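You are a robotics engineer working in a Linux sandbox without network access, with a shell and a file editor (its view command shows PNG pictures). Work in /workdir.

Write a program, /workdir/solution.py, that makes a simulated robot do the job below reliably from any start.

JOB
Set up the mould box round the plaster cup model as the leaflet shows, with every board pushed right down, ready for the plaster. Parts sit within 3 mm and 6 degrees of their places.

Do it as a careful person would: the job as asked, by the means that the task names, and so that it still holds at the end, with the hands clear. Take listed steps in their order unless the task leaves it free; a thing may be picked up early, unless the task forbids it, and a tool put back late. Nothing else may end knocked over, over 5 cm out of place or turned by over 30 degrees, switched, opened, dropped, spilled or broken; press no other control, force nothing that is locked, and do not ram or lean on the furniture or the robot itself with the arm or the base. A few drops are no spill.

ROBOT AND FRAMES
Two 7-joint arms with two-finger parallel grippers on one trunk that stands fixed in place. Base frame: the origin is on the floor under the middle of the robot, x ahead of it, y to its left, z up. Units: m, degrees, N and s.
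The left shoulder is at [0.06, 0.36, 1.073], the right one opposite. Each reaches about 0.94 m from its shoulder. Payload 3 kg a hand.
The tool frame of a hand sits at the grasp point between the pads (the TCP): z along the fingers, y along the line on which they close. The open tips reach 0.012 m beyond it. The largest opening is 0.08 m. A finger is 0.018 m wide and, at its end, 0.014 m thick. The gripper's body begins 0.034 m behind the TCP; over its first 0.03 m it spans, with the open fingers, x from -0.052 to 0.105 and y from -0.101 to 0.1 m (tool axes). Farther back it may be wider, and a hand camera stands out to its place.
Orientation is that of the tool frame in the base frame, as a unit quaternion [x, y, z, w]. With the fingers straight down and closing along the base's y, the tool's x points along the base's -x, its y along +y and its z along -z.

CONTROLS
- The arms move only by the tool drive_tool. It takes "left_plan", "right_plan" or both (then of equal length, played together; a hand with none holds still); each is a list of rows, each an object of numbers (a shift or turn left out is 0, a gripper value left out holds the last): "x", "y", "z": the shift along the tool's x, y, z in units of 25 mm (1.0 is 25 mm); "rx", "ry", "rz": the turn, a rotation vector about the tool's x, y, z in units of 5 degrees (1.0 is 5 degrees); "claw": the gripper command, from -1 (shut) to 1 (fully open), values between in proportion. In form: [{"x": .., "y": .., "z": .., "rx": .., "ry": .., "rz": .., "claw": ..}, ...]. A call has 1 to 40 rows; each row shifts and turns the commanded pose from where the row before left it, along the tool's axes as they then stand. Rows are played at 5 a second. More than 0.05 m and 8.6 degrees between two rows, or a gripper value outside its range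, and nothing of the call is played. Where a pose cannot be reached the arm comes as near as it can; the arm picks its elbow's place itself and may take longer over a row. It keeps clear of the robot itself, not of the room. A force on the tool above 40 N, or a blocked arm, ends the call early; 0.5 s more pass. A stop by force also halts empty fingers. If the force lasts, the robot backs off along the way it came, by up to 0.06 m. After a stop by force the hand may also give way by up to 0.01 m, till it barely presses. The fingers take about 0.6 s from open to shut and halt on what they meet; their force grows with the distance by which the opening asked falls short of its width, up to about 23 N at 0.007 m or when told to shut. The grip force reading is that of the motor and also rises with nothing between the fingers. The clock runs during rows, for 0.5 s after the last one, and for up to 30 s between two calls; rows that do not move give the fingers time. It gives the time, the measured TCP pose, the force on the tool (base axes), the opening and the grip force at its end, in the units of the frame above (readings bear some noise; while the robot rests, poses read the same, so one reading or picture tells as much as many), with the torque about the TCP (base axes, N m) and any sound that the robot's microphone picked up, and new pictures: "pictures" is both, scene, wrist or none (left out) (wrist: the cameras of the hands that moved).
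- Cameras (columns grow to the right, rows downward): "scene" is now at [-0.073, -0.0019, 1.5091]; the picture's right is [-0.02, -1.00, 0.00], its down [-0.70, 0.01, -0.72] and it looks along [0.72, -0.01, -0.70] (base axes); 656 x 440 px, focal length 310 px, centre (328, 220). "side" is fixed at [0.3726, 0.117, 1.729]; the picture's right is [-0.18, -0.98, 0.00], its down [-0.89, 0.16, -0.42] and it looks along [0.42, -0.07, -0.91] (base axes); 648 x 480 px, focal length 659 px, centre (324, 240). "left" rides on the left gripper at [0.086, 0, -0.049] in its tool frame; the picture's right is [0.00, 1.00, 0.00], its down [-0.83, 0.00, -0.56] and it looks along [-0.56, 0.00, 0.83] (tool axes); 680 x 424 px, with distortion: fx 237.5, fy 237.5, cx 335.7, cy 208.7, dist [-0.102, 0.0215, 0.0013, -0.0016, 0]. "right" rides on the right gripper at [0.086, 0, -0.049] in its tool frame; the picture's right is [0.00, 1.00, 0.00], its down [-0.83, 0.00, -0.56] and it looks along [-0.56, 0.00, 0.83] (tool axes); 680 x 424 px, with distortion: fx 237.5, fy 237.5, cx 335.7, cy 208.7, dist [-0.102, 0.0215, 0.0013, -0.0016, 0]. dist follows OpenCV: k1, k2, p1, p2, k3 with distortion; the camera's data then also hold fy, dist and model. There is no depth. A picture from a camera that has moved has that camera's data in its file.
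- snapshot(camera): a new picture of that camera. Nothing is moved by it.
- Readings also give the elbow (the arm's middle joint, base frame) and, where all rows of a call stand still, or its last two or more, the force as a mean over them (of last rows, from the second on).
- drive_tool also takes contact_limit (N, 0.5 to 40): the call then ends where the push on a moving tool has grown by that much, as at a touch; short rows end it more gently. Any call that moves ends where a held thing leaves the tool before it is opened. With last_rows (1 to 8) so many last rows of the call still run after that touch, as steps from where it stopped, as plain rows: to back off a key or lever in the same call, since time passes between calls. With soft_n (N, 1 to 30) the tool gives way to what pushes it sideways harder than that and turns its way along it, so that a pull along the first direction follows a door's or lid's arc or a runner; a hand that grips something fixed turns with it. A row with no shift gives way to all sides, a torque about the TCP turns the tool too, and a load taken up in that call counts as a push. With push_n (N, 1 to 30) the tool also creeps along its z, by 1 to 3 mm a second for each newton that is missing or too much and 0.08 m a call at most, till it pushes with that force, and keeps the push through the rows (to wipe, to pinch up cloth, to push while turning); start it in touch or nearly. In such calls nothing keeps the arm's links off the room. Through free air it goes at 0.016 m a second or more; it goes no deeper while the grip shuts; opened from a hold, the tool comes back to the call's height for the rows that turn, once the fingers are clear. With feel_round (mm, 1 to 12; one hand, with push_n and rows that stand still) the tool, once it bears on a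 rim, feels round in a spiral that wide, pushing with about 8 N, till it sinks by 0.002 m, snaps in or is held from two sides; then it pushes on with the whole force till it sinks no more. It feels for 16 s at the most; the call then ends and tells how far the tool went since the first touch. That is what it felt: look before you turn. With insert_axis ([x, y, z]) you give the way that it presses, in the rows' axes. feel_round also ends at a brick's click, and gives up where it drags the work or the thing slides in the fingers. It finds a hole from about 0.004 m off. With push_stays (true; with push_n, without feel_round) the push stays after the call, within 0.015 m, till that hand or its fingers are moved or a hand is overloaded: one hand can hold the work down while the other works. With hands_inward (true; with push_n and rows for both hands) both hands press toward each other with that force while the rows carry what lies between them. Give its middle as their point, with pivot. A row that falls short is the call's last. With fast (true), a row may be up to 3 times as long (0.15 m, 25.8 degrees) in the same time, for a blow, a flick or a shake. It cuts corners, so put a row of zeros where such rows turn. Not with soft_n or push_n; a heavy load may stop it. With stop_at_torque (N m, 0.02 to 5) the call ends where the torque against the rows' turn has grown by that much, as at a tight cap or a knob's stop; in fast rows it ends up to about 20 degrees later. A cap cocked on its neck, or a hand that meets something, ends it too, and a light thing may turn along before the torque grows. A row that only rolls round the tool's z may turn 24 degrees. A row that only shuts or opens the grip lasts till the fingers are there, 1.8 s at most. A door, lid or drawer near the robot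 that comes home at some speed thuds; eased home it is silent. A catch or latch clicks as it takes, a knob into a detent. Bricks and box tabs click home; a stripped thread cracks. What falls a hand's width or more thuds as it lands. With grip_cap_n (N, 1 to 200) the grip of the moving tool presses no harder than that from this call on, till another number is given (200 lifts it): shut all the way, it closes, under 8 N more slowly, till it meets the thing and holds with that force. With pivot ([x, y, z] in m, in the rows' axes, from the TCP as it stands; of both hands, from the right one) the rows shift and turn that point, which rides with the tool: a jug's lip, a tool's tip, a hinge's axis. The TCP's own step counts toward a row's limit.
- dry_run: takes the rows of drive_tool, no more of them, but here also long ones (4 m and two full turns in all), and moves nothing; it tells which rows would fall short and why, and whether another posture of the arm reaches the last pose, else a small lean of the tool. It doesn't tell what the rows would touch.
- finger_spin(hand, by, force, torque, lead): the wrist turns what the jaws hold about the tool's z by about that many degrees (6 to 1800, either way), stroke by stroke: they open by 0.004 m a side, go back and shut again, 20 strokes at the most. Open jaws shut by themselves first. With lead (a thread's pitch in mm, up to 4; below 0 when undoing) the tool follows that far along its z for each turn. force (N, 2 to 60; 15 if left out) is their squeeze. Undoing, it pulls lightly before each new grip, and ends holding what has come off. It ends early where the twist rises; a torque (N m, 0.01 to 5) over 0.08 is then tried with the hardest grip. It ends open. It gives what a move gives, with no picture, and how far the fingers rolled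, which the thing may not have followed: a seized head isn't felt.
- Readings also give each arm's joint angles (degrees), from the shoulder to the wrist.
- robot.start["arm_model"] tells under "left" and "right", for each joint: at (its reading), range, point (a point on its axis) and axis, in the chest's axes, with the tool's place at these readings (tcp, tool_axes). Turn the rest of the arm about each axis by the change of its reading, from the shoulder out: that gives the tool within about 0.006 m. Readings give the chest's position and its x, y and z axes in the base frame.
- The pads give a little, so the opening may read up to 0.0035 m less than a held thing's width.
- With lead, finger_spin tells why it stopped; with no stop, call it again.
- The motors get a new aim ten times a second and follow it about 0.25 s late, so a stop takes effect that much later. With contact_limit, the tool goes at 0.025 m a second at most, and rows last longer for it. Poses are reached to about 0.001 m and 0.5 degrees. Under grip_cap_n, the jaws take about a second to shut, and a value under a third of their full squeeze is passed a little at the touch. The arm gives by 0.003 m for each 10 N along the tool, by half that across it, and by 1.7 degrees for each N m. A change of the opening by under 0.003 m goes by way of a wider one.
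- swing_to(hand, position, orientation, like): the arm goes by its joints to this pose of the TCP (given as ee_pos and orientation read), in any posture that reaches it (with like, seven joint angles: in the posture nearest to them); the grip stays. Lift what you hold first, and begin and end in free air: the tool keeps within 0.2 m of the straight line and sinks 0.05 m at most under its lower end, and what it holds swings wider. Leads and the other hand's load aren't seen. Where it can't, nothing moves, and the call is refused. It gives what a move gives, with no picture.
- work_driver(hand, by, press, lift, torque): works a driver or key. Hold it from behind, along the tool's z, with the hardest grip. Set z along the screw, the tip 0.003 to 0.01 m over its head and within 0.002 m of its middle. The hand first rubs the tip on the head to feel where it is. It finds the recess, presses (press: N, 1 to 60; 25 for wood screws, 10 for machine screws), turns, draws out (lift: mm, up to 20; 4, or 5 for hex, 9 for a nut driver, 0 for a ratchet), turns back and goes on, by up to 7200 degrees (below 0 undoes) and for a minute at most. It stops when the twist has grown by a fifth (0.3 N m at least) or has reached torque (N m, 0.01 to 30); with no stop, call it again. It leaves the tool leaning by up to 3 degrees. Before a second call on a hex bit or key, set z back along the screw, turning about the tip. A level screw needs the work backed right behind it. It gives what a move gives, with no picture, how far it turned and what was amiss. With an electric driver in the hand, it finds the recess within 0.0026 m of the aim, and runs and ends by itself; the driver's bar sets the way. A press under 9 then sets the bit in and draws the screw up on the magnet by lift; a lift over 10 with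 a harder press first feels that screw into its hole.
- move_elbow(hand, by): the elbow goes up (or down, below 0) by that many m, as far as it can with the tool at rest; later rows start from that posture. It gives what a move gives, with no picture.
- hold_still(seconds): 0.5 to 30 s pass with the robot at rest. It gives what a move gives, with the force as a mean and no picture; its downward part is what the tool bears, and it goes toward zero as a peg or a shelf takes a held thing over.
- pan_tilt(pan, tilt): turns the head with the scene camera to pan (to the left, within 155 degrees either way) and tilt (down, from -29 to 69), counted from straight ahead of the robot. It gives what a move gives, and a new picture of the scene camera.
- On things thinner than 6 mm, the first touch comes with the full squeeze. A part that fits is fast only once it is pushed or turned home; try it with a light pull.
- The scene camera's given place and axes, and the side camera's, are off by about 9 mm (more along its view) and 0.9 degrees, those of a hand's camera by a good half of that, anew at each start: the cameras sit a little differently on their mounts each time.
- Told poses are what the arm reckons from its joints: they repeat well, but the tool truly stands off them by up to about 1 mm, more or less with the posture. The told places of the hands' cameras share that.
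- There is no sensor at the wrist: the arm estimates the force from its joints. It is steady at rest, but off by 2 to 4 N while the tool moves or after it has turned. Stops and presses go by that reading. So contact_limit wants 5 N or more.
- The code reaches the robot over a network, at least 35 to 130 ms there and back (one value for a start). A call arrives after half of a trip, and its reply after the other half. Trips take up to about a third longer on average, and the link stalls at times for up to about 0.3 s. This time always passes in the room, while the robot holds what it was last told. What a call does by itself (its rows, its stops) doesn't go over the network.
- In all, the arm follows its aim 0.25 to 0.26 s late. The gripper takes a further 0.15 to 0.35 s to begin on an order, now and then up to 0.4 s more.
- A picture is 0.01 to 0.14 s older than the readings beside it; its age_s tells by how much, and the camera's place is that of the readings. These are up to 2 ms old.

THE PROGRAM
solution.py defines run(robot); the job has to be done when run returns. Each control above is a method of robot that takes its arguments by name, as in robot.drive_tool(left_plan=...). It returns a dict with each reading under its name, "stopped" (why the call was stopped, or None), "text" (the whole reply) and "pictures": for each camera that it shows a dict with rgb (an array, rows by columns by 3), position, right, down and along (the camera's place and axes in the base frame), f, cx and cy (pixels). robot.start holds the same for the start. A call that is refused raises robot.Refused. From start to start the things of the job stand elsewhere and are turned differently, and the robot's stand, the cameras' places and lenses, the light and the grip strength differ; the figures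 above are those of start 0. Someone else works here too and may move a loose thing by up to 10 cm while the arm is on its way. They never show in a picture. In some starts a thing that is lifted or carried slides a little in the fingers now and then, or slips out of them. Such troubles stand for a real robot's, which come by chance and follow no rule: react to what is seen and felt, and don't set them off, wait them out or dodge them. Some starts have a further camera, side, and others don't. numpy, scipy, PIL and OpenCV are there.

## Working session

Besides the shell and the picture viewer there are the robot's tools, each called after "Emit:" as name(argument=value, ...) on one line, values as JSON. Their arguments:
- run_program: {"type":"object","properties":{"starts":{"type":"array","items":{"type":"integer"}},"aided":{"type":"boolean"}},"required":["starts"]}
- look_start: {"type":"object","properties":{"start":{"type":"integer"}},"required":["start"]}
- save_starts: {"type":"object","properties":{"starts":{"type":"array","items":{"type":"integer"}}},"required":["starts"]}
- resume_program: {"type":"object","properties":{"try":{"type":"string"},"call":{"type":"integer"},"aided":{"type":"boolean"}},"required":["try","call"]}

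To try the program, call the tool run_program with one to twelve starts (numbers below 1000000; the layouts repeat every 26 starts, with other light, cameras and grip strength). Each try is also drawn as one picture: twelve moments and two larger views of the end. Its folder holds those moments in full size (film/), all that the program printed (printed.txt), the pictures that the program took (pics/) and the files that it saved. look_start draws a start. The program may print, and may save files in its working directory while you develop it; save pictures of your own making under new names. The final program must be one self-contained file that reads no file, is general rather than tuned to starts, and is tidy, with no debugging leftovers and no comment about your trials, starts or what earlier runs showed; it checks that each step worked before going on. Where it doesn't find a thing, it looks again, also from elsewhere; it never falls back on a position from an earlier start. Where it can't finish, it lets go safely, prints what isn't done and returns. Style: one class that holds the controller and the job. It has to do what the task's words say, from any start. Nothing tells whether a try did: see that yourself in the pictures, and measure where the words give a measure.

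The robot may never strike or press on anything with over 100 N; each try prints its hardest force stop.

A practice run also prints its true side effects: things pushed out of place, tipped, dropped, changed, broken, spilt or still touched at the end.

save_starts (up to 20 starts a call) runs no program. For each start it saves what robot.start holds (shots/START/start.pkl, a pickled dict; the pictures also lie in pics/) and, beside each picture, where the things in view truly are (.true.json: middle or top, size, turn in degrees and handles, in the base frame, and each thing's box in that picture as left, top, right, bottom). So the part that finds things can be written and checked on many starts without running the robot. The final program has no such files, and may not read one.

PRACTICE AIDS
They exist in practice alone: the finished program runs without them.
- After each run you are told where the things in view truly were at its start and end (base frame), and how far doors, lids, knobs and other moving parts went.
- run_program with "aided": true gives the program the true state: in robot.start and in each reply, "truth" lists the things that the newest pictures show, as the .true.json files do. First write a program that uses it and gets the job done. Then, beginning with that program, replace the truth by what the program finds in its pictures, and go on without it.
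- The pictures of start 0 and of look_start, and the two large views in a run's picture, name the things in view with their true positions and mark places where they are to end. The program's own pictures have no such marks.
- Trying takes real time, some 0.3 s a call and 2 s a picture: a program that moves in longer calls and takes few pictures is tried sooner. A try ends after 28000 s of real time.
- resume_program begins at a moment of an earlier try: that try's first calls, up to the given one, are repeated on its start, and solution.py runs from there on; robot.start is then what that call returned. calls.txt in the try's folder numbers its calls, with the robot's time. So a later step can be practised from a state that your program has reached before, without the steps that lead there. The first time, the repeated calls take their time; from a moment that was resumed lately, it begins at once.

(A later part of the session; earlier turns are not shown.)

```bash
cd /workdir; cat src/d_find.py
```

```text
    # ------------------------------------------------------------------ the parts

    def things(self, but=None):
        """All that is known to stand on the table or the plate, as (kind, frame)."""
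        return [('spindle', self.plate @ pose((0.0, 0.0, PLATE_THICK)))] * (but != 'spindle') \
            + [(step.kind, self.plate @ step.seat) for step in self.steps if step.done and step is not but] \
            + [(part.kind, part.frame) for part in self.loose if part is not but]

    def solids(self, but=None):
        return [(frame, part_boxes(kind)) for kind, frame in self.things(but)]

    def spot_round(self, view, kind, floor=TABLE):
        """Frames on this floor at which the picture shows a patch of a round part's colour and outline."""
        material, rings = {'cup': 'brass', 'ring': 'black'}.get(kind, kind), CUP_PIN if kind == 'cup' else ROUND[kind]
        skin, eye = round_skin(rings, 24), self.eye(view)
        match, found = self.colour(view, material) * self.clear_pixels(view), []
        for level in (0.45, 0.65, 0.85, 0.25):
            for patch in cv2.findContours((match > level).astype(np.uint8), cv2.RETR_LIST, cv2.CHAIN_APPROX_NONE)[0]:
                moments = cv2.moments(patch)
                if moments['m00'] < 6:
                    continue
                ray = self.rays(view, [(moments['m10'] / moments['m00'], moments['m01'] / moments['m00'])])[0]
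                if ray[2] > -0.35:
                    continue
                middle = eye + ray * (floor + (rings[0][1] + rings[-1][1]) / 2 - eye[2]) / ray[2]
                frame = pose((middle[0], middle[1], floor))
                wanted = cv2.convexHull(self.project(view, apply(frame, skin)).astype(np.float32))
                hull = cv2.convexHull(patch.astype(np.float32))
                common = cv2.intersectConvexConvex(wanted, hull)[0]
                overlap = common / (cv2.contourArea(wanted) + cv2.contourArea(hull) - common)
                if overlap * moments['m00'] / cv2.contourArea(hull) > (0.33 if kind == 'cup' else 0.55) \
                        and all(gap(frame, other) > 0.006 for other in found) and self.plausible(view, kind, frame):
                    found.append(frame)
        return found

    def plausible(self, view, kind, frame):
        """Whether a patch isn't a drawing on the leaflet, and a brass pin has the cup's white top round it."""
        if self.leaflet is not None and apply(inverse(self.leaflet), frame[:3, 3])[0] > 0.0:
            return False
        if kind != 'cup':
            return True
        top = apply(frame, round_skin([(0.012, CUP_PIN[0][1])], 24))
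        return self.sample(view, top[None], self.colour(view, 'cup'))[0].mean() > 0.65

    def fit_part(self, views, kind, guess, but=None):
        """Fit a part that stands upright near the guess; a board is also tried farther along its length."""
        screens = self.solids(but) + [(self.plate, part_boxes('plate'))]
        if kind in ROUND:
            return self.fit(views, lambda n: shifted(guess, (*n, 0.0)), [shape_of(kind, screens)], (0.01, 0.01), (5, 3, 2))
        screens.append((guess, [((-RACK_HALF, -0.09, -RACK_FLOOR), (RACK_HALF, 0.09, RACK_HEIGHT - RACK_FLOOR))]))

        def fit_from(start):
            return self.fit(views, lambda n: shifted(start, (*n[:2], 0.0)) @ pose(yaw=n[2]), [shape_of(kind, screens)],
                            (0.01, 0.01, 3.0), (7, 4, 2.5, 2))

        best = fit_from(guess)
        first = best.frame
        slides = (0.004, 0.009) if but else (0.012, 0.025, 0.04) if 0.3 < best.share < 0.68 else ()
        for slide, side in product(slides, (-1, 1)):
            fit = fit_from(first @ pose((side * slide, 0.0, 0.0)))
            if fit.ends * fit.share > 1.05 * best.ends * best.share:
                best = fit
        return best

    def filled(self, view, kind, frame, but=None):
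        """The share of a part's top that shows its colour, if it stands at this frame; None if that can't be seen."""
        if kind in BOARD:
            height, cuts = BOARD[kind]
            points = np.array([(x, 0.0, height) for x in np.linspace(-0.075, 0.075, 31)
                               if all(abs(x - at) > GROOVE_WIDTH for at, depth in cuts if depth > 0)])
        else:
            radius, height = (CUP_PIN if kind == 'cup' else ROUND[kind])[-1]
            points = round_skin([({'key': 0.005, 'cup': 0.0015}.get(kind, 0.7 * radius), height - 0.001)], 16)
        points = apply(frame, points)
        points = points[~hidden(self.eye(view), points, self.solids(but), 0.002)]
        if len(points) < 8:
            return None
        match, shown = self.sample(view, points[None], self.colour(view, shape_of(kind, []).material), self.clear_pixels(view))
        return match[shown > 0.99].mean() if (shown > 0.99).sum() >= 8 else None

    def spot_boards(self, views, kind, middle, span, floor=TABLE + RACK_FLOOR):
        """Frames of upright boards, found by the narrow top edge that the views agree on; the best first."""
        cell = 0.002
        level = self.grid(middle, span + BOARD_HALF, cell, floor + BOARD[kind][0])
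        total, weight = 0.0, 1e-3
        for view in views:
            clear = self.clear_pixels(view)
            match, shown = self.sample(view, level, self.colour(view, kind if kind == 'bar' else kind + ' top') * clear, clear)
            total, weight = total + match, weight + shown
        top = (total / weight * (weight > min(1.5, len(views) - 0.5))).astype(np.float32) ** 2
        scores = []
        for yaw in range(0, 180, 3):
            along, across, _ = np.abs(apply(pose(yaw=-yaw), self.grid((0, 0), 0.1, cell, 0.0))).transpose(2, 0, 1)
            inside = (along < BOARD_HALF) & (across < 0.004)
            around = (along < BOARD_HALF + 0.015) & (across < 0.02) & ((across > 0.008) | (along > BOARD_HALF + 0.003))
            scores.append(cv2.filter2D(top, -1, (inside / inside.sum() - 0.8 * around / around.sum()).astype(np.float32)))
        score, yaws, found = np.max(scores, 0), 3 * np.argmax(scores, 0), []
        while score.max() > 0.2 and len(found) < 4:
            at = np.unravel_index(score.argmax(), score.shape)
            found.append(pose((*level[at][:2], floor), yaws[at]))
            along, across, _ = np.abs(apply(inverse(found[-1]), level)).transpose(2, 0, 1)
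            score[(along < 2 * BOARD_HALF) & (across < 0.025)] = 0.0
        return found

    def find_leaflet(self, views):
        """The leaflet's frame, from the marks on it that two views share: x points behind it, y along its foot."""
        sift, points = cv2.SIFT_create(), []
        marks = [sift.detectAndCompute(cv2.cvtColor(view.rgb, cv2.COLOR_RGB2GRAY), self.clear_pixels(view).astype(np.uint8))
                 for view in views]
        for (first, (spots, looks)), (second, (others, like)) in combinations(zip(views, marks), 2):
            base = self.eye(second) - self.eye(first)
            if np.linalg.norm(base) < 0.05 or min(len(spots), len(others)) < 2:
                continue
            pairs = [a for a, b in cv2.BFMatcher().knnMatch(looks, like, k=2) if a.distance < 0.8 * b.distance]
            if not pairs:
                continue
            one = self.rays(first, [spots[pair.queryIdx].pt for pair in pairs])
            two = self.rays(second, [others[pair.trainIdx].pt for pair in pairs])
            normal = np.cross(one, two)
            size = np.maximum(np.linalg.norm(normal, axis=1), 1e-6)
            depth = (np.cross(base, two) * normal).sum(1) / size ** 2
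            good = (np.abs(normal @ base) / size < 0.002) & (size > 0.12) & (depth > 0.05)
            points += list((self.eye(first) + depth[:, None] * one)[good])
        points = np.reshape(points, (-1, 3)) - (*self.plate[:2, 3], TABLE)
        points = points[(points[:, 2] > 0.04) & (points[:, 2] < LEAFLET_HEIGHT) & (np.hypot(*points[:, :2].T) < 0.45)]
        best = (12, None)
        for yaw, lean in product(range(0, 360, 2), np.tan(np.radians(np.arange(10, 41, 3)))):
            foot = points @ (heading(yaw) - (0, 0, lean))
            counts = np.convolve(np.histogram(foot, np.arange(0.08, 0.4, 0.004))[0], (1, 1), 'valid')
            if counts.max() > best[0]:
                best = (counts.max(), pose((*self.plate[:2, 3], TABLE), yaw) @ pose((0.084 + 0.004 * counts.argmax(), 0, 0), 0.0,
                                                                                  np.degrees(np.arctan(lean))))
        return best[1]

    def find_round(self, views, kind):
        """The round parts of a kind that several views agree on, the surest first."""
        spots = [(number, frame) for number, view in enumerate(views) for frame in self.spot_round(view, kind)]
        found = []
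        while spots:
            groups = [[spot for spot in spots if gap(spot[1], frame) < 0.005] for _, frame in spots]
            group = max(groups, key=len)
            eyes = np.array([self.eye(views[number]) for number, _ in group])
            spots = [spot for spot in spots if gap(spot[1], group[0][1]) > 0.012]
            if np.ptp(eyes, axis=0).max() > 0.06:
                fit = self.fit_part([views[number] for number, _ in group], kind, group[0][1])
                if fit.share > 0.6 and self.off_plate(fit.frame):
                    found.append(fit.frame)
        return found

    def find_racked(self, views, kind, count):
        """Add so many boards of a kind to the loose parts, as far as they stand upright beside the plate."""
        boards = [part for part in self.loose if part.kind in BOARD]
        guesses = self.spot_boards(views, kind, self.plate[:3, 3], 0.4)
        if kind == 'pale':
            guesses[count:count] = [part.frame @ pose((0.0, side * RACK_PITCH, 0.0)) for part, side in product(boards, (-1, 1))]
        wanted = len(boards) + count

        def vacant(frame):
            return self.off_plate(frame) and all(gap(frame, part.frame) > 0.1 or abs((inverse(part.frame) @ frame)[1, 3]) > 0.02
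                                                 for part in boards)

        for guess in guesses:
            if len(boards) < wanted and vacant(guess):
                fit = self.fit_part(views, kind, guess)
                self.note('racked', kind, fit.frame[:2, 3], fit.share)
                if fit.share > 0.45 and vacant(fit.frame):
                    boards.append(Record(kind=kind, frame=fit.frame, stray=False))
                    self.loose.append(boards[-1])

    def off_plate(self, frame):
        return np.abs(apply(inverse(self.plate), frame[:3, 3])[:2]).max() > PLATE_HALF

    def find_clutter(self, views):
        """Points over those spots of the table that no view shows bare and no known thing accounts for."""
        level = self.grid(self.plate[:3, 3], 0.42, 0.004, TABLE)
        bodies = [apply(frame, part_skin(kind)) for kind, frame in self.things() + [('plate', self.plate)]]
        bare, covered = 0.0, 0.0
        for view in views:
            clear = cv2.erode(self.clear_pixels(view, bodies), np.ones((7, 7)), borderValue=0)
            table, shown = self.sample(view, level, self.colour(view, 'table'), clear)
            bare, covered = bare + (shown > 0.99) * table, covered + (shown > 0.99) * (1.0 - table)
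        taken = cv2.morphologyEx(((covered > 0.7) & (bare < 0.5 + 0.15 * covered)).astype(np.uint8), cv2.MORPH_OPEN, np.ones((2, 2)))
        points = level[taken > 0] + (0.0, 0.0, RACK_HEIGHT)
        if self.leaflet is not None:
            points = points[apply(inverse(self.leaflet), points)[:, 0] < 0.0]
        return points

    def take_stock(self, views):
        """Note every loose part, and all else that is in the way, from these views. Returns the kinds that are short."""
        wanted = Counter(step.kind for step in self.steps if not step.done)
        self.loose = []
        for kind in filter(wanted.get, ROUND):
            self.loose += [Record(kind=kind, frame=frame, stray=False) for frame in self.find_round(views, kind)[:wanted[kind]]]
        for kind in filter(wanted.get, ('dark', 'bar', 'pale')):
            self.find_racked(views, kind, wanted[kind])
        slot = box_skin((-RACK_HALF, -RACK_PITCH / 2, RACK_HEIGHT - RACK_FLOOR - 0.001), (RACK_HALF, RACK_PITCH / 2, RACK_HEIGHT - RACK_FLOOR))
        self.clutter = np.vstack([self.find_clutter(views)] + [apply(part.frame, slot) for part in self.loose if part.kind in BOARD])
        return wanted - Counter(part.kind for part in self.loose)

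    def locate(self, views, part):
        """Where a part that was last seen close by stands now, or None."""
        def guesses():
            yield part.frame
            if part.kind in ROUND:
                yield from self.spot_round(views[-1], part.kind, part.frame[2, 3])
            else:
                for frame in self.spot_boards(views, part.kind, part.frame[:3, 3], 0.02, part.frame[2, 3]):
                    yield frame @ pose(yaw=180.0 * (abs(wrap(yaw_of(frame) - yaw_of(part.frame))) > 90))

        for guess in guesses():
            if gap(guess, part.frame) < 0.012:
                fit = self.fit_part(views, part.kind, guess, part)
                if fit.share > 0.6 and fit.count > 20 and (self.filled(views[-1], part.kind, fit.frame, part) or 0.0) > 0.5:
                    return fit.frame
        return None

    def fit_held(self, view, start, slides=()):
        """Fit the part that the hand holds, from this frame in the tool's and, for a board, from these slides of it.

        Returns its frame in the tool's, and the share of its edges that fit.
        """
        kind, base = self.load.kind, view.tool @ start
        screens = self.solids() + [(self.plate, part_boxes('plate'))]
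        if kind in ROUND:
            fit = self.fit([view], lambda n: base @ pose((*n, 0.0)), [shape_of('cup body' if kind == 'cup' else kind, screens)],
                           (0.004, 0.0007), (8, 4, 2))
        else:
            pivot = pose(self.load.grip[:3, 3])

            def fit_from(sink, pitch):
                begin = base @ pivot @ pose((0.0, 0.0, -sink), 0.0, pitch)
                return self.fit([view], lambda n: begin @ nudge(n) @ inverse(pivot), [shape_of(kind, screens)],
                                (0.002, 0.0005, 0.002, 0.005, 0.03, 0.005), (10, 6, 3, 2))

            fit = fit_from(0.0, 0.0)
            for slide in slides:
                other = fit_from(*slide)
                if other.ends * other.share > 1.1 * fit.ends * fit.share:
                    fit = other
        return inverse(view.tool) @ fit.frame, fit.share

    def in_place(self, view, step):
        """Whether the picture shows a step's part in its seat."""
        seat = self.plate @ step.seat
        screens = self.solids(step) + [(self.plate, part_boxes('plate'))]
        fit = self.fit([view], lambda n: shifted(seat, (*n, 0.0)), [shape_of(step.kind, screens)], (0.003, 0.003), (5, 3, 2))
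        filled = self.filled(view, step.kind, fit.frame, step)
        self.note('in place', step.kind, fit.numbers, fit.share, fit.count, filled)
        return fit.share > 0.5 and gap(fit.frame, seat) < 0.0025 and (filled or 0.0) > 0.4
```

```bash
cd /workdir; cat src/e_plan.py src/f_job.py
```

```text
    # ------------------------------------------------------------------ planning

    def obstacles(self, but=None, slide=0.0):
        """Points on everything that a hand must keep off, with the plate slid by so much."""
        here, self.plate = self.plate, shifted(self.plate, slide)
        clouds = [self.clutter] + [apply(frame, part_skin(kind)) for kind, frame in self.things(but) + [('plate', self.plate)]]
        self.plate = here
        if self.leaflet is not None:
            clouds.append(apply(self.leaflet, box_skin((-0.004, -0.5, 0.0), (-0.003, 0.5, LEAFLET_HEIGHT + 0.04), 0.012)))
        return np.vstack(clouds)

    @staticmethod
    def clearance(frame, boxes, cloud, enough=0.02):
        """How far these boxes, carried by the frame, stay from the points; counted up to enough."""
        points = apply(inverse(frame), cloud)
        low, high = np.min(boxes, (0, 1)) - enough, np.max(boxes, (0, 1)) + enough
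        return min(enough, distance(points[((points > low) & (points < high)).all(1)], boxes))

    def strain(self, hand, frame):
        """How awkward a pose is for the arm; infinite if it is out of reach."""
        slack, turn = self.slack(hand, frame), abs(self.wrist_turn(hand, frame) - TURN_MIDDLE[hand])
        if slack < 0.005 or turn > TURN_RANGE or gap(frame, self.home[OTHER[hand]]) < HANDS_APART - 0.05:
            return np.inf
        return 2.0 * ramp(slack, 0.025, 0.005) ** 2 + 0.3 * (turn / TURN_RANGE) ** 2

    def best_pose(self, hand, frames, opening, cloud):
        """(cost, pose) for the pose among these that is easiest on the arm and clearest for the hand."""
        best = (np.inf, None)
        for strain, frame in sorted(((self.strain(hand, frame), frame) for frame in frames), key=lambda pair: pair[0]):
            if strain >= best[0]:
                break
            if any(hand == who and np.allclose(frame, where, atol=0.02) for who, where in self.refused):
                continue
            tips = apply(frame, corners(*finger_boxes(opening)[0]))[:, 2].min()
            fingers = self.clearance(frame, finger_boxes(opening), cloud[cloud[:, 2] > tips - 0.001])
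            body = min([self.clearance(frame, body_boxes(), cloud)]
                       + [apply(frame, corners(*box))[:, 2].min() - TABLE for box in body_boxes()])
            if fingers > 0.001 and body > 0.003:
                cost = strain + 3.0 * ramp(fingers, 0.006, 0.001) + 3.0 * ramp(body, 0.015, 0.003)
                best = min(best, (cost, frame), key=lambda pair: pair[0])
        return best

    def plan(self, kind, source, target, but, turning=True):
        """The best way to take a thing from one frame to another in one grip, or None."""
        if kind in BOARD:
            grips = [(0.04 * abs(tilt) + 15.0 * abs(along) + 10.0 * max(along, 0.0), grip_pose(kind, tilt, along))
                     for tilt, along in product((0, 10, -10, 18, -20, -30, -40), GRIP_ALONG[kind])]
        else:
            grips = [((0.08 if kind == 'key' else 0.04) * abs(tilt), grip_pose(kind, tilt)) for tilt in (0, 10, -10, 18, -20, -28, -36, -45, -55)]
        yaws = (0.0, 180.0) if kind in BOARD else np.arange(0.0, 360.0, 15.0)
        cloud = self.obstacles(but)
        clouds = [cloud, cloud if turning else self.obstacles(but, target[:3, 3] - source[:3, 3])]
        near = [cloud[np.linalg.norm(cloud[:, :2] - end[:2, 3], axis=1) < 0.3] for cloud, end in zip(clouds, (source, target))]
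        best = Record(cost=np.inf)
        for (cost, grip), hand in product(sorted(grips, key=lambda pair: pair[0]), HANDS):
            cost += 0.2 * (hand != self.active)
            room = self.clearance(grip, body_boxes(), part_skin(kind.split()[0]))
            cost += 2.0 * ramp(room, 0.012, 0.002) * (kind in BOARD)
            if cost >= best.cost or room < 0.001:
                continue
            poses = [[end @ pose(yaw=yaw) @ grip for yaw in yaws] for end in (source, target)]
            if min(self.strain(hand, frame) for frame in poses[1]) == np.inf:
                continue
            pick_cost, pick = self.best_pose(hand, poses[0], self.wide(kind), near[0])
            if cost + pick_cost >= best.cost:
                continue
            if not turning:
                poses[1] = [shifted(pick, target[:3, 3] - source[:3, 3])]
            place_cost, place = self.best_pose(hand, poses[1], self.wide(kind), near[1])
            if cost + pick_cost + place_cost < best.cost:
                best = Record(cost=cost + pick_cost + place_cost, hand=hand, grip=grip, pick=pick, place=place)
        return best if best.cost < np.inf else None

    @staticmethod
    def wide(kind):
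        """The opening with which the fingers go round a thing."""
        return HOLD[kind][0] + (0.0095 if kind in BOARD else 0.012)

    def free_slides(self):
        """The straight slides on the table that the plate can make without touching anything."""
        cell = 0.003
        level = self.grid(self.plate[:3, 3], 0.39, cell, 0.0)
        cloud = np.vstack([self.clutter] + [apply(part.frame, part_skin(part.kind)) for part in self.loose])
        taken = np.zeros(level.shape[:2], np.uint8)
        column, row = ((cloud[:, :2] - level[0, 0, :2]) / cell).round().astype(int).T
        inside = (np.minimum(row, column) >= 0) & (np.maximum(row, column) < len(taken))
        taken[row[inside], column[inside]] = 1
        square = np.abs(apply(pose(yaw=-yaw_of(self.plate)), self.grid((0, 0), 0.132, cell, 0.0))).max(-1) < PLATE_HALF
        blocked = cv2.dilate(taken, square.astype(np.uint8))
        room = (distance_transform_edt(1 - blocked) - distance_transform_edt(blocked)) * cell
        slides = self.grid((0, 0), 0.24, 0.006, 0.0).reshape(-1, 3)
        ways = np.linspace(0, 1, 40)[:, None, None] * slides
        rooms = map_coordinates(room, (ways[..., 1] / cell + len(room) // 2, ways[..., 0] / cell + len(room) // 2), order=1)
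        return slides[(rooms >= np.minimum(0.009, rooms[0] - 0.0005 + 0.1 * np.linalg.norm(ways, axis=-1))).all(0)]

    def slide_nearer(self, step):
        """The slide that brings the places for this step and its like within easy reach, or None if none is worth it."""
        def alike(kind):
            return kind == step.kind or (kind in BOARD and step.kind in BOARD)

        store = np.mean([part.frame[:3, 3] for part in self.loose if alike(part.kind)], axis=0)
        shoulder = min(self.shoulder.values(), key=lambda place: np.linalg.norm(place - store))
        seats = np.array([(self.plate @ other.seat)[:3, 3] for other in self.steps if alike(other.kind) and not other.done])
        slides = np.vstack([np.zeros(3), self.free_slides()])
        far = np.linalg.norm((seats[:, None] + slides - shoulder)[..., :2], axis=-1).max(0)
        cost = np.maximum(far, EASY_REACH) + 0.15 * np.linalg.norm(slides, axis=1)
        return slides[cost.argmin()] if cost[0] - cost.min() > 0.012 else None

    def choose(self, step):
        """The plan and the loose part that suit this step best; (None, None) if there is no way."""
        plans = [(self.plan(step.kind, part.frame, self.plate @ step.seat, part), part)
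                 for part in self.loose if part.kind == step.kind]
        return min((pair for pair in plans if pair[0]), key=lambda pair: pair[0].cost, default=(None, None))

    def slide_clear(self, step, cost):
        """A short slide of the plate after which this step is much easier than at this cost, or None."""
        here, best = self.plate, (cost - 1.0, None)
        slides = [slide for slide in self.free_slides() if np.allclose(wrap(slide, 0.024), 0.0) and slide.any()]
        for slide in sorted(slides, key=np.linalg.norm)[:60]:
            if 15.0 * np.linalg.norm(slide) + 1.0 >= best[0]:
                break
            self.plate = shifted(here, slide)
            plan, _ = self.choose(step)
            if plan is not None and plan.cost + 15.0 * np.linalg.norm(slide) < best[0]:
                best = (plan.cost + 15.0 * np.linalg.norm(slide), slide)
        self.plate = here
        return best[1]

    def plan_slide(self, slide):
        """How to draw the plate along: by its spindle, or by the cup once that is on."""
        cup = [step for step in self.steps if step.kind == 'cup' and step.done]
        kind, seat, but = ('cup top', cup[0].seat, cup[0]) if cup else ('spindle', pose((0.0, 0.0, PLATE_THICK)), 'spindle')
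        handle = self.plate @ seat
        return kind, self.plan(kind, handle, shifted(handle, slide), but, turning=False)

    # ------------------------------------------------------------------ getting ready

    def note(self, *words):
        pass

    def take_over(self, hand):
        """Make room for this hand by parking the other."""
        if hand != self.active:
            self.park(OTHER[hand])
            self.active = hand

    def view_from(self, hand, frame):
        """A picture from this pose, or from the nearest that is clear of the trunk and the other hand."""
        frame = shifted(frame, (max(0.0, self.home[hand][0, 3] - frame[0, 3]), 0.0, 0.0))
        while gap(frame, self.home[OTHER[hand]]) < HANDS_APART:
            frame = shifted(frame, (0.0, 0.01 * np.sign(self.shoulder[hand][1]), 0.0))
        self.go(hand, self.within_reach(hand, frame), rest=2)
        return self.look(hand)

    def rise(self, hand):
        self.take_over(hand)
        here = self.aim[hand]
        self.go(hand, self.within_reach(hand, raised(here, max(0.0, HIGH - here[2, 3])), 0.005))
        if self.opening(hand) < OPEN - 0.005:
            self.set_fingers(hand, OPEN)

    def find_plate(self):
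        """Find the plate roughly with the head's camera, looking about if need be."""
        self.plate = self.spot_plate(self.make_view('scene', self.robot.start['pictures']['scene']))
        for pan in (0, 35, -35, 70, -70):
            if self.plate is not None:
                break
            for hand in HANDS:
                self.park(hand)
            self.plate = self.spot_plate(self.make_view('scene', self.call('pan_tilt', pan=pan, tilt=45)['pictures']['scene']))
        return self.plate is not None

    def set_up_camera(self, hand):
        """Calibrate a hand's camera on the plate."""
        side = np.sign(self.shoulder[hand][1])
        for attempt in range(4):
            self.rise(hand)
            x, y, _ = self.plate[:3, 3]
            views = [self.view_from(hand, hand_pose((x - 0.08 - 0.04 * attempt, y, HIGH - 0.02), -10 * side))]
            self.white[hand] = self.measure_white(views[0], (x, y))
            self.plate = self.search_plate(views[0], self.plate, 0.14, np.arange(-45, 45, 3))
            x, y, _ = self.plate[:3, 3]
            ahead = self.azimuth(hand, (x, y)) + 20 * side
            for z, yaw, tilt in ((0.88, 60, 0), (0.88, -60, 0), (0.87, 0, 18), (0.89, 0, -14)):
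                views.append(self.view_from(hand, hand_pose((x, y, z), ahead + yaw, tilt)))
            good = self.calibrate(views)
            self.note('calibrated', hand, good, self.plate[:3, 3], yaw_of(self.plate))
            if good:
                return True
        return False

    def get_ready(self):
        """Set up both hand cameras, take stock, and turn the plate's frame to face the leaflet."""
        if not self.find_plate():
            raise Stuck('the casting plate was not found')
        for hand in HANDS[::-1]:
            if not self.set_up_camera(hand):
                raise Stuck(f'the {hand} hand cannot see the plate clearly')
        self.middle = self.plate[:3, 3]
        self.survey()
        ahead = np.degrees(np.arctan2(self.middle[1], self.middle[0])) if self.leaflet is None else yaw_of(self.leaflet)
        self.plate = self.plate @ pose(yaw=90.0 * round((ahead - yaw_of(self.plate)) / 90.0))

    def survey(self):
        """Look over the table from above, with either hand, until every part that is still wanted has been found."""
        views = []
        for hand, scale, yaw in ((self.active, 1.0, 0), (OTHER[self.active], 0.8, -30), (OTHER[self.active], 1.5, 40)):
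            self.rise(hand)
            side = np.sign(self.shoulder[hand][1])
            for x, y in ((-0.10, 0.17), (-0.27, 0.08), (-0.27, -0.10), (-0.10, -0.19), (-0.02, 0.0)):
                spot = self.middle + (scale * x, scale * y * side, 0.0)
                views.append(self.view_from(hand, hand_pose((*spot[:2], HIGH - 0.01), side * yaw, -8)))
            self.check_boards(views[-5:])
            if self.leaflet is None:
                self.leaflet = self.find_leaflet(views[-5:])
            short = self.take_stock(views)
            self.note('survey', dict(short), self.plate[:2, 3])
            if not short:
                return

    def check_boards(self, views):
        """Follow the plate, and reopen the step of any board that no longer stands in its seat and isn't held by others."""
        standing = [step for step in self.steps if step.done and step.kind in BOARD]
        if not self.follow_plate(views[-1]):
            for step in standing:
                step.done = False
            self.follow_plate(views[-1])
            for step in standing:
                step.done = True
        for step in standing:
            if step.kind == standing[-1].kind and not any(self.in_place(view, step) for view in views[::-1]):
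                step.done = False

    # ------------------------------------------------------------------ handling

    def travel(self, hand, goal, opening=None):
        """Go to a pose by the lowest way that keeps the hand and its load clear of everything."""
        self.take_over(hand)
        start, cloud = self.aim[hand], self.obstacles()
        bodies = [(np.eye(4), finger_boxes(max(self.opening(hand), opening or 0.0)) + body_boxes())]
        if self.load is not None:
            bodies.append((inverse(self.load.grip), part_boxes(self.load.kind)))
        for height in np.arange(max(start[2, 3], goal[2, 3]), HIGH + 0.1, 0.015):
            up, over = (raised(end, height - end[2, 3]) for end in (start, goal))
            path = [self.within_reach(hand, frame, 0.004) for frame in [up] + self.between(hand, up, over, 0.035)]
            if all(self.clearance(frame @ offset, boxes, cloud) > 0.014 for frame in path for offset, boxes in bodies):
                break
        return self.go(hand, path[0], *path, path[-1], goal, opening=opening, rest=2, step=0.036)

    def grasp(self, hand, kind, goal):
        """Go straight down round a thing and shut the fingers. Returns whether they hold its width."""
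        self.settle(hand, raised(goal, self.aim[hand][2, 3] - goal[2, 3]), tries=1)
        stopped = self.move(hand, goal, step=0.02, contact_limit=8.0)
        if not stopped:
            self.settle(hand, goal, tries=1)
            self.set_fingers(hand, 0.0)
        self.note('grasp', kind, bool(stopped), self.miss(hand, goal)[0], self.opening(hand))
        return not stopped and self.holds(hand, kind)

    def holds(self, hand, kind):
        return -0.0045 < self.opening(hand) - HOLD[kind][0] < 0.0015

    def let_go(self, hand, kind, lift=HOVER):
        self.set_fingers(hand, self.wide(kind))
        self.load, self.aim[hand] = None, self.tool(hand)
        self.go(hand, self.within_reach(hand, raised(self.aim[hand], lift), 0.003), step=0.02, rest=2)

    def slide_plate(self, slide):
        """Draw the plate over the table."""
        before = self.plate
        kind, plan = self.plan_slide(slide)
        self.note('slide', kind, slide, plan and (plan.hand, float(plan.cost)))
        if plan is None:
            return
        hand = plan.hand
        self.travel(hand, raised(plan.pick, HOVER + 0.02), self.wide(kind))
        if not self.follow_plate(self.look(hand)) or gap(self.plate, before) > 0.006:
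            self.survey()
            return
        goal = shifted(plan.pick, self.plate[:3, 3] - before[:3, 3])
        if self.grasp(hand, kind, goal):
            self.move(hand, shifted(goal, slide), step=0.012, rest=2)
            self.note('slid', self.force(hand))
            self.plate = shifted(self.plate, (self.tool(hand)[:3, 3] - goal[:3, 3]) * (1, 1, 0))
        self.let_go(hand, kind)
        if not self.follow_plate(self.look(hand)):
            self.survey()

    def viewpoints(self, plan, part, turn):
        """Poses of the hand from which to look at a part before it is gripped, as they follow from its latest frame."""
        if part.kind in ROUND:
            for height in (OVER_ALL - TABLE, HOVER):
                yield raised(part.frame @ turn @ plan.grip, height)
            return
        over = turn @ shifted(plan.grip, (min(0.0, -0.009 - plan.grip[0, 3]), 0.0, HOVER))
        beside = [self.within_reach(plan.hand, part.frame @ shifted(over, (0.0, side, 0.03)), 0.01) for side in (-0.05, 0.05)]
        _, frame = self.best_pose(plan.hand, beside, self.wide(part.kind), self.obstacles())
        if frame is not None:
            yield frame
        yield part.frame @ over

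    def pick(self, plan, part):
        """Take up a part. Returns whether it is in the hand."""
        hand, kind, views = plan.hand, part.kind, []
        turn = inverse(part.frame) @ plan.pick @ inverse(plan.grip)
        for goal in self.viewpoints(plan, part, turn):
            if not self.travel(hand, self.within_reach(hand, goal, 0.004), self.wide(kind)):
                self.refused.append((hand, plan.pick))
                return False
            views = views * (kind in BOARD) + [self.look(hand)]
            found = self.locate(views, part)
            self.note('hover', kind, None if found is None else found[:3, 3] - part.frame[:3, 3])
            if found is None and (kind in ROUND or len(views) > 1):
                return False
            part.frame = part.frame if found is None else found
        frame = part.frame @ turn
        if found is None:
            return False
        if kind in BOARD:
            self.go(hand, self.within_reach(hand, raised(frame @ plan.grip, 0.04), 0.003), step=0.025)
        if not self.grasp(hand, kind, frame @ plan.grip):
            self.let_go(hand, kind)
            return False
        held = between_pads(inverse(self.tool(hand)) @ frame)
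        self.loose = [other for other in self.loose if other is not part]
        self.load = Record(kind=kind, hand=hand, grip=inverse(held), source=self.tool(hand) @ held)
        self.load.mark, self.load.share = self.fit_held(self.look(hand), held)
        self.note('taken', self.load.mark[:3, 3] - held[:3, 3], self.load.share)
        return not self.move(hand, raised(self.aim[hand], 0.03), step=0.012)

    def unslipped(self, view, step):
        """Whether the load sits in the fingers as it did when it was taken; if not, its new grip is noted."""
        load = self.load
        if not self.holds(load.hand, load.kind):
            self.note('LOST', self.opening(load.hand))
            return False
        frame, share = self.fit_held(view, load.mark, product((0.004, 0.008, 0.013, 0.018), (0.0, -4.0, 4.0)))
        points = [(side * BOARD_HALF * (load.kind in BOARD), 0.0, 0.0) for side in (-1, 1)]
        slip = min(np.abs(apply(before @ frame, points) - points)[:, ::2].max() for before in (inverse(load.mark), load.grip))
        self.note('held', float(slip), float(share), self.opening(load.hand))
        leeway = 1.0 + 0.3 * step.slips
        if slip < leeway * 0.0027 and share * leeway ** 2 > 0.4 * load.share:
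            return True
        step.slips += 1
        if load.kind in BOARD and share > 0.7:
            load.grip = inverse(between_pads(frame))
        return False

    def set_down(self, frame):
        """Stand the load at this frame, on the table or in its slot of the rack, and let go of it."""
        load, hand = self.load, self.load.hand
        over = self.within_reach(hand, raised(frame @ load.grip, 0.04), 0.003)
        if self.opening(hand) > 0.004 and self.travel(hand, over):
            for aside in (0.0, 0.0015, -0.0015, 0.003, -0.003):
                goal = frame @ pose((0.0, aside, 0.0)) @ load.grip
                self.go(hand, raised(goal, 0.03), step=0.008, rest=2)
                self.settle(hand, raised(goal, 0.03))
                self.move(hand, raised(goal, -0.004), step=0.003, contact_limit=7.0)
                self.note('set down', self.miss(hand, goal)[0])
                if load.kind in ROUND or self.miss(hand, goal)[0][2] > -0.01 or not self.holds(hand, load.kind):
                    break
        self.let_go(hand, load.kind)

    def place_pose(self, step):
        """How the load is to be turned in its seat for the easiest pose of the hand, or None if there is none."""
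        load, seat = self.load, self.plate @ step.seat
        turns = [pose(yaw=yaw) for yaw in ((0.0, 180.0) if load.kind in BOARD else np.arange(0.0, 360.0, 15.0))]
        _, frame = self.best_pose(load.hand, [seat @ turn @ load.grip for turn in turns], self.wide(load.kind), self.obstacles())
        return None if frame is None else inverse(seat) @ frame @ inverse(load.grip)

    def sight(self, step):
        """Look at the load and at the plate under it. Returns whether both are as they should be."""
        load = self.load
        view, before = self.look(load.hand), self.plate
        if not self.unslipped(view, step):
            return False
        seen = self.follow_plate(view, [(view.tool @ inverse(load.grip), part_boxes(load.kind))])
        self.note('plate', seen, self.plate[:3, 3] - before[:3, 3], float(yaw_of(self.plate) - yaw_of(before)))
        return seen

    def put(self, plan, step):
        """Carry the load to its seat and lower it in. Returns whether it is past every rim."""
        load, hand, gates = self.load, plan.hand, GATES[step.kind]
        step.misses = 0
        turn = inverse(self.plate @ step.seat) @ plan.place @ inverse(plan.grip)

        def goal(height):
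            return raised(self.plate @ step.seat @ turn @ pose((*HOPS[step.misses], 0.0)) @ load.grip, height)

        for _ in range(3):
            before = self.plate
            over = goal(max(gates[0][0] + 0.014, OVER_ALL - 0.04 - (self.plate @ step.seat)[2, 3]))
            if not self.travel(hand, self.within_reach(hand, over, 0.004)) or not self.sight(step):
                return False
            if gap(self.plate, before) < 0.005:
                break
            turn = self.place_pose(step)
            if turn is None:
                return False
        foot = inverse(load.grip)[:3, 3]
        self.go(hand, goal(gates[0][0]), step=0.02, rest=2)
        for start, end in gates:
            while True:
                if not self.sight(step):
                    return False
                self.move(hand, goal(start))
                self.settle(hand, goal(start), foot)
                before = self.miss(hand, goal(start), foot)
                stopped = self.move(hand, goal(end), step=0.003, rest=2, contact_limit=10.0)
                short = -self.miss(hand, goal(max(end, 0.0)))[0][2]
                self.note('PUSH', step.misses, bool(stopped), float(short), end, 'before', *before, 'after', self.miss(hand, goal(0.0), foot)[0][:2], self.force(hand))
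                if not self.holds(hand, load.kind):
                    return False
                if short < (0.0016 if end > 0.0 else 0.0022):
                    break
                self.move(hand, goal(start), step=0.004, rest=2)
                step.misses += 1
                if step.misses == len(HOPS):
                    return False
        if end > 0.0:
            stopped = self.move(hand, goal(-0.003), step=0.004, contact_limit=12.0)
            self.note('down', bool(stopped), float(-self.miss(hand, goal(0.0))[0][2]), self.force(hand))
        return True

    def press(self, step, along):
        """Push a board down with the shut fingertips near this place along it. Returns how high its top still stands."""
        top = raised(self.plate @ step.seat, BOARD[step.kind][0] - HOLD[step.kind][1])
        cloud, choices = self.obstacles(step), []
        for hand, tilt, off in product(HANDS, (0, 12, -12, -25, -40), (0.0, -0.012, 0.012, -0.03, 0.03, -0.045, 0.045)):
            if abs(along + off) < 0.06 and (abs(along + off) > 0.01 or not tilt):
                frames = [top @ pose((along + off, 0.0, 0.0), yaw) @ grip_pose(step.kind, tilt) for yaw in (0.0, 180.0)]
                choices += [(self.strain(hand, frame) + 30.0 * abs(off) + 0.02 * abs(tilt) + 0.7 * (hand != self.active), hand, frame)
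                            for frame in frames]
        for cost, hand, frame in sorted(choices, key=lambda choice: choice[0]):
            if cost < np.inf and self.clearance(frame, body_boxes(), cloud) > 0.006:
                break
        else:
            return np.inf
        self.travel(hand, self.within_reach(hand, raised(frame, max(0.02, step.proud + 0.015)), 0.003), 0.0)
        self.go(hand, raised(frame, step.proud + 0.006), step=0.02)
        self.move(hand, raised(frame, -0.014), step=0.003, contact_limit=30.0)
        step.proud = max(0.0, -self.miss(hand, frame)[0][2])
        self.note('pressed', step.kind, along, float(step.proud), self.force(hand))
        self.aim[hand] = self.tool(hand)
        self.move(hand, raised(self.aim[hand], 0.008), step=0.004, rest=0)
        self.go(hand, self.within_reach(hand, raised(self.aim[hand], 0.025), 0.003), step=0.02)
        return step.proud

    def press_home(self, step):
        """Press a board in the middle, and at its ends too if it stands proud. Returns whether it is right down."""
        for _ in range(3):
            if self.press(step, 0.0) < 0.0012:
                return True
            self.press(step, -0.045)
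            self.press(step, 0.045)
        return self.press(step, 0.0) < 0.002

    def make_room(self, step):
        """The plan and the part for a step, after sliding the plate if that makes it easier."""
        group = 'board' if step.kind in BOARD else step.kind
        slide = None if group in self.cramped else self.slide_nearer(step)
        if slide is not None:
            self.slide_plate(slide)
        plan, part = self.choose(step)
        if plan is None or plan.cost > 4.0:
            slide = self.slide_clear(step, plan.cost if plan else np.inf)
            if slide is not None:
                self.cramped.add(group)
                self.slide_plate(slide)
                plan, part = self.choose(step)
        return plan, part

    def seated(self, step):
        """Whether the hand that has just left a part sees it in its seat, from where it is or from higher up."""
        hand = self.active
        for lift in (0.0, 0.04, 0.04):
            if lift:
                self.go(hand, self.within_reach(hand, raised(self.aim[hand], lift), 0.004), rest=2)
            view = self.look(hand)
            if self.follow_plate(view) and self.in_place(view, step):
                return True
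        return False

    def attempt(self, step):
        """One go at a step. Returns whether it has worked."""
        plan, part = self.make_room(step)
        self.note('STEP', step.kind, plan and (plan.hand, float(plan.cost), plan.grip[:3, 3], float(np.degrees(np.arcsin(plan.grip[0, 2])))))
        if plan is None:
            return False
        lifted = self.pick(plan, part)
        if self.load is None:
            return False
        step.source = self.load.source
        if not (lifted and self.put(plan, step)):
            self.set_down(step.source)
            return False
        hand = plan.hand
        step.proud = max(0.0, (self.tool(hand) @ inverse(self.load.grip))[2, 3] - (self.plate @ step.seat)[2, 3])
        self.let_go(hand, step.kind)
        step.done = True
        step.done = self.seated(step) and (step.kind in ROUND or self.press_home(step) and self.seated(step))
        self.note('verified', step.done)
        return step.done

    def run(self):
        try:
            self.get_ready()
            while step := next((step for step in self.steps if not step.done), None):
                found = any(part.kind == step.kind for part in self.loose)
                step.tries += 1 if found else 3
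                if step.tries > 9:
                    raise Stuck(f'the {NAMES[step.kind]} could not be ' + ('put in place' if found else 'found'))
                if not (found and self.attempt(step)):
                    self.survey()
        except Stuck as trouble:
            print(f'Not finished: {trouble}. Not in place:', ', '.join(NAMES[step.kind] for step in self.steps if not step.done))
        for hand in HANDS:
            self.park(hand)
```

```bash
cd /workdir; cat dev/off.py; cat dev/tail.py dev/drop_tail.py dev/final_tail.py dev/vw.py; cat runs/011_start137/notes.txt
```

```text
import os, sys, pickle, json, glob, time
os.system('cat /workdir/src/*.py > /tmp/prog.py')
sys.path.insert(0, '/tmp')
from prog import *
np.set_printoptions(precision=4, suppress=True, linewidth=160)
STARTS = [0, 1, 4, 8, 11, 12, 14, 18, 20, 21, 22, 24]
def load(s, run='007'):
    log = pickle.load(open(f'/workdir/runs/{run}_start{s}/log.pkl', 'rb'))
    for v in log['views']: v.colours = {}
    m = MouldBox(Record(start=log['start']))
    return m, log
def truth(s):
    out = {}
    for f in glob.glob(f'/workdir/shots/{s%26}/pics/*.true.json'):
        for t in json.load(open(f))['things']:
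            out[(t['name'], tuple(t['centre']))] = t
    return [t for t in out.values() if 'foot_top_z' in t]
def draw(m, view, pts, col=(255, 0, 255), img=None, sc=2):
    if img is None: img = cv2.resize(view.rgb, None, fx=sc, fy=sc, interpolation=cv2.INTER_CUBIC)
    for p in m.project(view, pts):
        q = (p + 0.5) * sc - 0.5
        if abs(q).max() < 1e4: cv2.circle(img, (int(round(q[0])), int(round(q[1]))), 1, col, -1)
    return img
def save(name, imgs, cols=2):
    h = max(i.shape[0] for i in imgs); w = max(i.shape[1] for i in imgs)
    W = np.zeros((h * ((len(imgs) + cols - 1) // cols), w * cols, 3), np.uint8)
    for k, i in enumerate(imgs):
        if i.ndim == 2: i = np.repeat((np.clip(i, 0, 1) * 255).astype(np.uint8)[..., None], 3, 2)
        W[(k // cols) * h:(k // cols) * h + i.shape[0], (k % cols) * w:(k % cols) * w + i.shape[1]] = i
    cv2.imwrite(name, W[..., ::-1])
def loadcal(s):
    m, log = load(s)
    c = pickle.load(open('/workdir/dev/cal.pkl', 'rb'))[s]
    m.mount, m.white, m.plate = c['mount'], c['white'], c['plate']['left']
    return m, log

NAME = {'key': 'mould key', 'collar': 'pouring collar', 'cup': 'plaster cup model', 'ring': 'foot ring', 'pale': 'pale cottle board', 'dark': 'dark cottle board', 'bar': 'bridge bar'}
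def true_parts(s):
    return [Record(kind=k, frame=pose((*t['centre'][:2], t['foot_top_z'][0]), t['yaw'] if k in BOARD else 0), seat=None) for k, n in NAME.items() for t in truth(s) if t['name'] == n]
class Log:
    def __init__(self, run, s):
        d = pickle.load(open(f'/workdir/runs/{int(run):03d}_start{s}/log.pkl', 'rb'))
        self.d, self.log, self.start = d, d['log'], d['start']
    def at(self, i):
        import copy
        e = self.log[i]; m = MouldBox(Record(start=self.start))
        vars(m).update(copy.deepcopy(e['state'])); m.clutter = e['clutter']
        v = copy.copy(e['view']); v.colours = {}
        if v.tool is not None:
            h = v.camera
            m.reading[h + '_ee_pos'] = v.tool[:3, 3]; m.reading[h + '_orientation'] = Rotation.from_matrix(v.tool[:3, :3]).as_quat(); m.reading[h + '_opening'] = v.opening
        return m, v
def label(im, text):
    im = np.ascontiguousarray(im); cv2.putText(im, str(text), (4, 16), cv2.FONT_HERSHEY_SIMPLEX, 0.55, (255, 0, 255), 1, cv2.LINE_AA); return im
def overlay(m, v, kind, frame, solids=(), sc=4, pad=14, reach=2, shapes=None, box=None):
    P = []; im = cv2.resize(v.rgb, None, fx=sc, fy=sc, interpolation=cv2.INTER_CUBIC)
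    im = (255 * (im / 255.0) ** 0.7).astype(np.uint8)
    for sh, mat in shapes or [(shape_of(kind, []).edges, shape_of(kind, []).material)]:
        p, tg, o, cr = sh(apply(inverse(frame), m.eye(v))); R = frame[:3, :3].T
        seen, good, px, nrm = m.find_edges(v, (apply(frame, p), tg @ R, o @ R, cr), list(solids), reach, mat)
        mp = m.project(v, apply(frame, p)); P.append(mp[seen])
        for q, col in [(q, (255, 0, 255)) for q in mp[seen]] + [(q, (0, 255, 0)) for q in px[good > 0]]:
            cv2.circle(im, tuple(((q + .5) * sc - .5).round().astype(int).tolist()), 1, col, -1)
    P = np.vstack(P); lo = np.maximum(P.min(0) - pad, 0).astype(int) * sc; hi = (P.max(0) + pad).astype(int) * sc
    if box: lo, hi = np.array(box[:2]) * sc, np.array(box[2:]) * sc
    return im[lo[1]:hi[1], lo[0]:hi[0]]


import copy, pickle, time, traceback
np.set_printoptions(precision=4, suppress=True, linewidth=200)


class Logged(MouldBox):
    def __init__(self, robot):
        self.log, self.lines, self.count = [], [], 0
        super().__init__(robot)

    def state(self):
        return copy.deepcopy({k: v for k, v in vars(self).items() if k not in ('robot', 'log', 'lines', 'reading', 'clutter')})

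    def call(self, control, **arguments):
        self.count += 1
        reply = super().call(control, **arguments)
        heard = [line for line in reply['text'].split('\n') if 'sound' in line or 'hear' in line]
        if reply.get('stopped') or heard:
            self.note('  !', control, (reply.get('stopped') or '')[:80], *heard, self.tool(self.active or 'left')[:3, 3])
        return reply

    def look(self, camera):
        view = super().look(camera)
        kept = copy.copy(view)
        kept.colours = {}
        self.log.append(dict(view=kept, call=self.count, state=self.state(), clutter=self.clutter, truth=self.reading.get('truth')))
        self.lines.append('      [view %d call %d]' % (len(self.log) - 1, self.count))
        return view

    def note(self, *words):
        self.lines.append('%4d %6.1f ' % (self.count, self.reading['time']) + ' '.join('%.4f' % w if isinstance(w, float) else str(w) for w in words).replace('array', ''))


def run(robot):
    job = Logged(robot)
    try:
        job.run()
    except Exception:
        print(traceback.format_exc()[-700:])
    pickle.dump(dict(start=dict(robot.start), log=job.log, end=job.state()), open('log.pkl', 'wb'))
    open('notes.txt', 'w').write('\n'.join(job.lines) + '\n')


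import copy, pickle, time, traceback
np.set_printoptions(precision=4, suppress=True, linewidth=200)


class Logged(MouldBox):
    def __init__(self, robot):
        self.log, self.lines, self.count = [], [], 0
        super().__init__(robot)

    def state(self):
        return copy.deepcopy({k: v for k, v in vars(self).items() if k not in ('robot', 'log', 'lines', 'reading', 'clutter')})

    def call(self, control, **arguments):
        self.count += 1
        reply = super().call(control, **arguments)
        heard = [line for line in reply['text'].split('\n') if 'sound' in line or 'hear' in line]
        if reply.get('stopped') or heard:
            self.note('  !', control, (reply.get('stopped') or '')[:80], *heard, self.tool(self.active or 'left')[:3, 3])
        return reply

    def look(self, camera):
        view = super().look(camera)
        kept = copy.copy(view)
        kept.colours = {}
        self.log.append(dict(view=kept, call=self.count, state=self.state(), clutter=self.clutter, truth=self.reading.get('truth')))
        self.lines.append('      [view %d call %d]' % (len(self.log) - 1, self.count))
        return view

    def note(self, *words):
        self.lines.append('%4d %6.1f ' % (self.count, self.reading['time']) + ' '.join('%.4f' % w if isinstance(w, float) else str(w) for w in words).replace('array', ''))



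class Dropper(Logged):
    armed = False

    def move(self, hand, *goals, **options):
        if self.armed and self.load is not None and len(goals) > 3:
            self.armed = False
            path = []
            for goal in goals:
                path += self.between(hand, path[-1] if path else self.aim[hand], goal, 0.036, 8.0)
            k = int(self.rng.integers(1, max(2, len(path) - 2)))
            rows = self.rows(self.aim[hand], path)[:k + 3]
            rows[k]['claw'] = float(2 * (HOLD[self.load.kind][0] + 0.004) / OPEN - 1)
            self.call('drive_tool', **{hand + '_plan': rows})
            self.aim[hand] = self.tool(hand)
            self.note('DROPPED', self.load.kind, k, len(path), self.aim[hand][:3, 3])
            self.dropped = True
            return 'dropped'
        return super().move(hand, *goals, **options)

    def holds(self, hand, kind):
        return super().holds(hand, kind)

    def state(self):
        return {k: v for k, v in super().state().items() if k != 'rng'}

    def run(self):
        self.rng = np.random.default_rng(int(abs(self.robot.start['left_ee_pos'][0]) * 1e4 + self.robot.start['pictures']['left']['rgb'].sum()))
        self.get_ready()
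        self.steps = self.steps[4:]
        first, drops = int(self.rng.choice([3, 3, 4, 5, 5, 6, 7])), 0
        for n, step in enumerate(self.steps):
            for _ in range(3):
                if not any(p.kind == step.kind for p in self.loose):
                    break
                if n < first:
                    if self.attempt(step):
                        break
                    self.survey()
                    continue
                plan, part = self.make_room(step)
                if plan is None or not self.pick(plan, part):
                    self.load = None
                    self.survey()
                    continue
                self.armed, self.dropped = True, False
                step.source = self.load.source
                self.put(plan, step)
                self.load = None
                hand = self.active
                self.rise(hand)
                side = np.sign(self.shoulder[hand][1])
                self.note('DROP VIEWS', step.kind, len(self.log))
                for x, y in ((-0.10, 0.17), (-0.27, 0.08), (-0.27, -0.10), (-0.10, -0.19), (-0.02, 0.0)):
                    spot = self.middle + (x, y * side, 0.0)
                    self.view_from(hand, hand_pose((*spot[:2], HIGH - 0.01), 0, -8))
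                known = [f[:2, 3] for k, f in self.things() if k == step.kind]
                seen = [t for e in self.log[-5:] for t in e['truth'] if t['name'].startswith(NAMES[step.kind].split()[0])]
                seen = [t for t in seen if all(np.linalg.norm(t['centre'][:2] - p) > 0.008 or t['tilt'] > 3 for p in known)]
                self.note('LANDED', [(t['centre'], t['yaw'], t['tilt'], t.get('foot_top_z')) for t in seen[:1]], 'source', step.source[:3, 3], 'plate', self.plate[:3, 3])
                if seen and seen[0]['centre'][2] > 0.7:
                    for x, y, yaw in ((-0.04, 0.07, -30), (-0.04, -0.07, 30), (0.03, 0.0, 0)):
                        self.view_from(hand, hand_pose((seen[0]['centre'][0] + x, seen[0]['centre'][1] + y, 0.93), yaw, -8))
                    self.loose.append(Record(kind='key', frame=pose(seen[0]['centre']), stray=True))
                drops += 1
                break
            if drops == 3:
                break


def run(robot):
    job = Dropper(robot)
    try:
        job.run()
    except Exception:
        print(traceback.format_exc()[-700:])
    pickle.dump(dict(start=dict(robot.start), log=job.log, end=job.state()), open('log.pkl', 'wb'))
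    open('notes.txt', 'w').write('\n'.join(job.lines) + '\n')


def run(robot):
    MouldBox(robot).run()
# usage: vw.py run start cols scale idx[@l,t,r,b]...
from off import *
L = Log(sys.argv[1], sys.argv[2]); ims = []
for a in sys.argv[5:]:
    i, _, box = a.partition('@'); im = L.log[int(i)]['view'].rgb
    if box: l, t, r, b = map(int, box.split(',')); im = im[t:b, l:r]
    sc = float(sys.argv[4]); ims.append(label(cv2.resize(im, None, fx=sc, fy=sc, interpolation=cv2.INTER_CUBIC if sc > 1 else cv2.INTER_AREA), i))
save('/tmp/m.png', ims, int(sys.argv[3]))
      [view 0 call 4]
      [view 1 call 6]
      [view 2 call 8]
      [view 3 call 10]
      [view 4 call 12]
  12   18.3 calibrated right True [0.7828 0.0607 0.7399] -5.3316
      [view 5 call 16]
      [view 6 call 18]
      [view 7 call 20]
      [view 8 call 22]
      [view 9 call 24]
  24   41.6 calibrated left False [0.7478 0.0627 0.7399] -5.3316
      [view 10 call 27]
      [view 11 call 29]
      [view 12 call 31]
      [view 13 call 33]
      [view 14 call 35]
  35   58.9 calibrated left False [0.7418 0.0627 0.7399] -5.3316
      [view 15 call 38]
      [view 16 call 40]
      [view 17 call 42]
      [view 18 call 44]
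      [view 19 call 46]
  46   76.4 calibrated left False [0.7378 0.0617 0.7399] -5.3316
      [view 20 call 49]
      [view 21 call 51]
      [view 22 call 53]
      [view 23 call 55]
      [view 24 call 57]
  57   94.0 calibrated left False [0.7318 0.0587 0.7399] -5.3316
```

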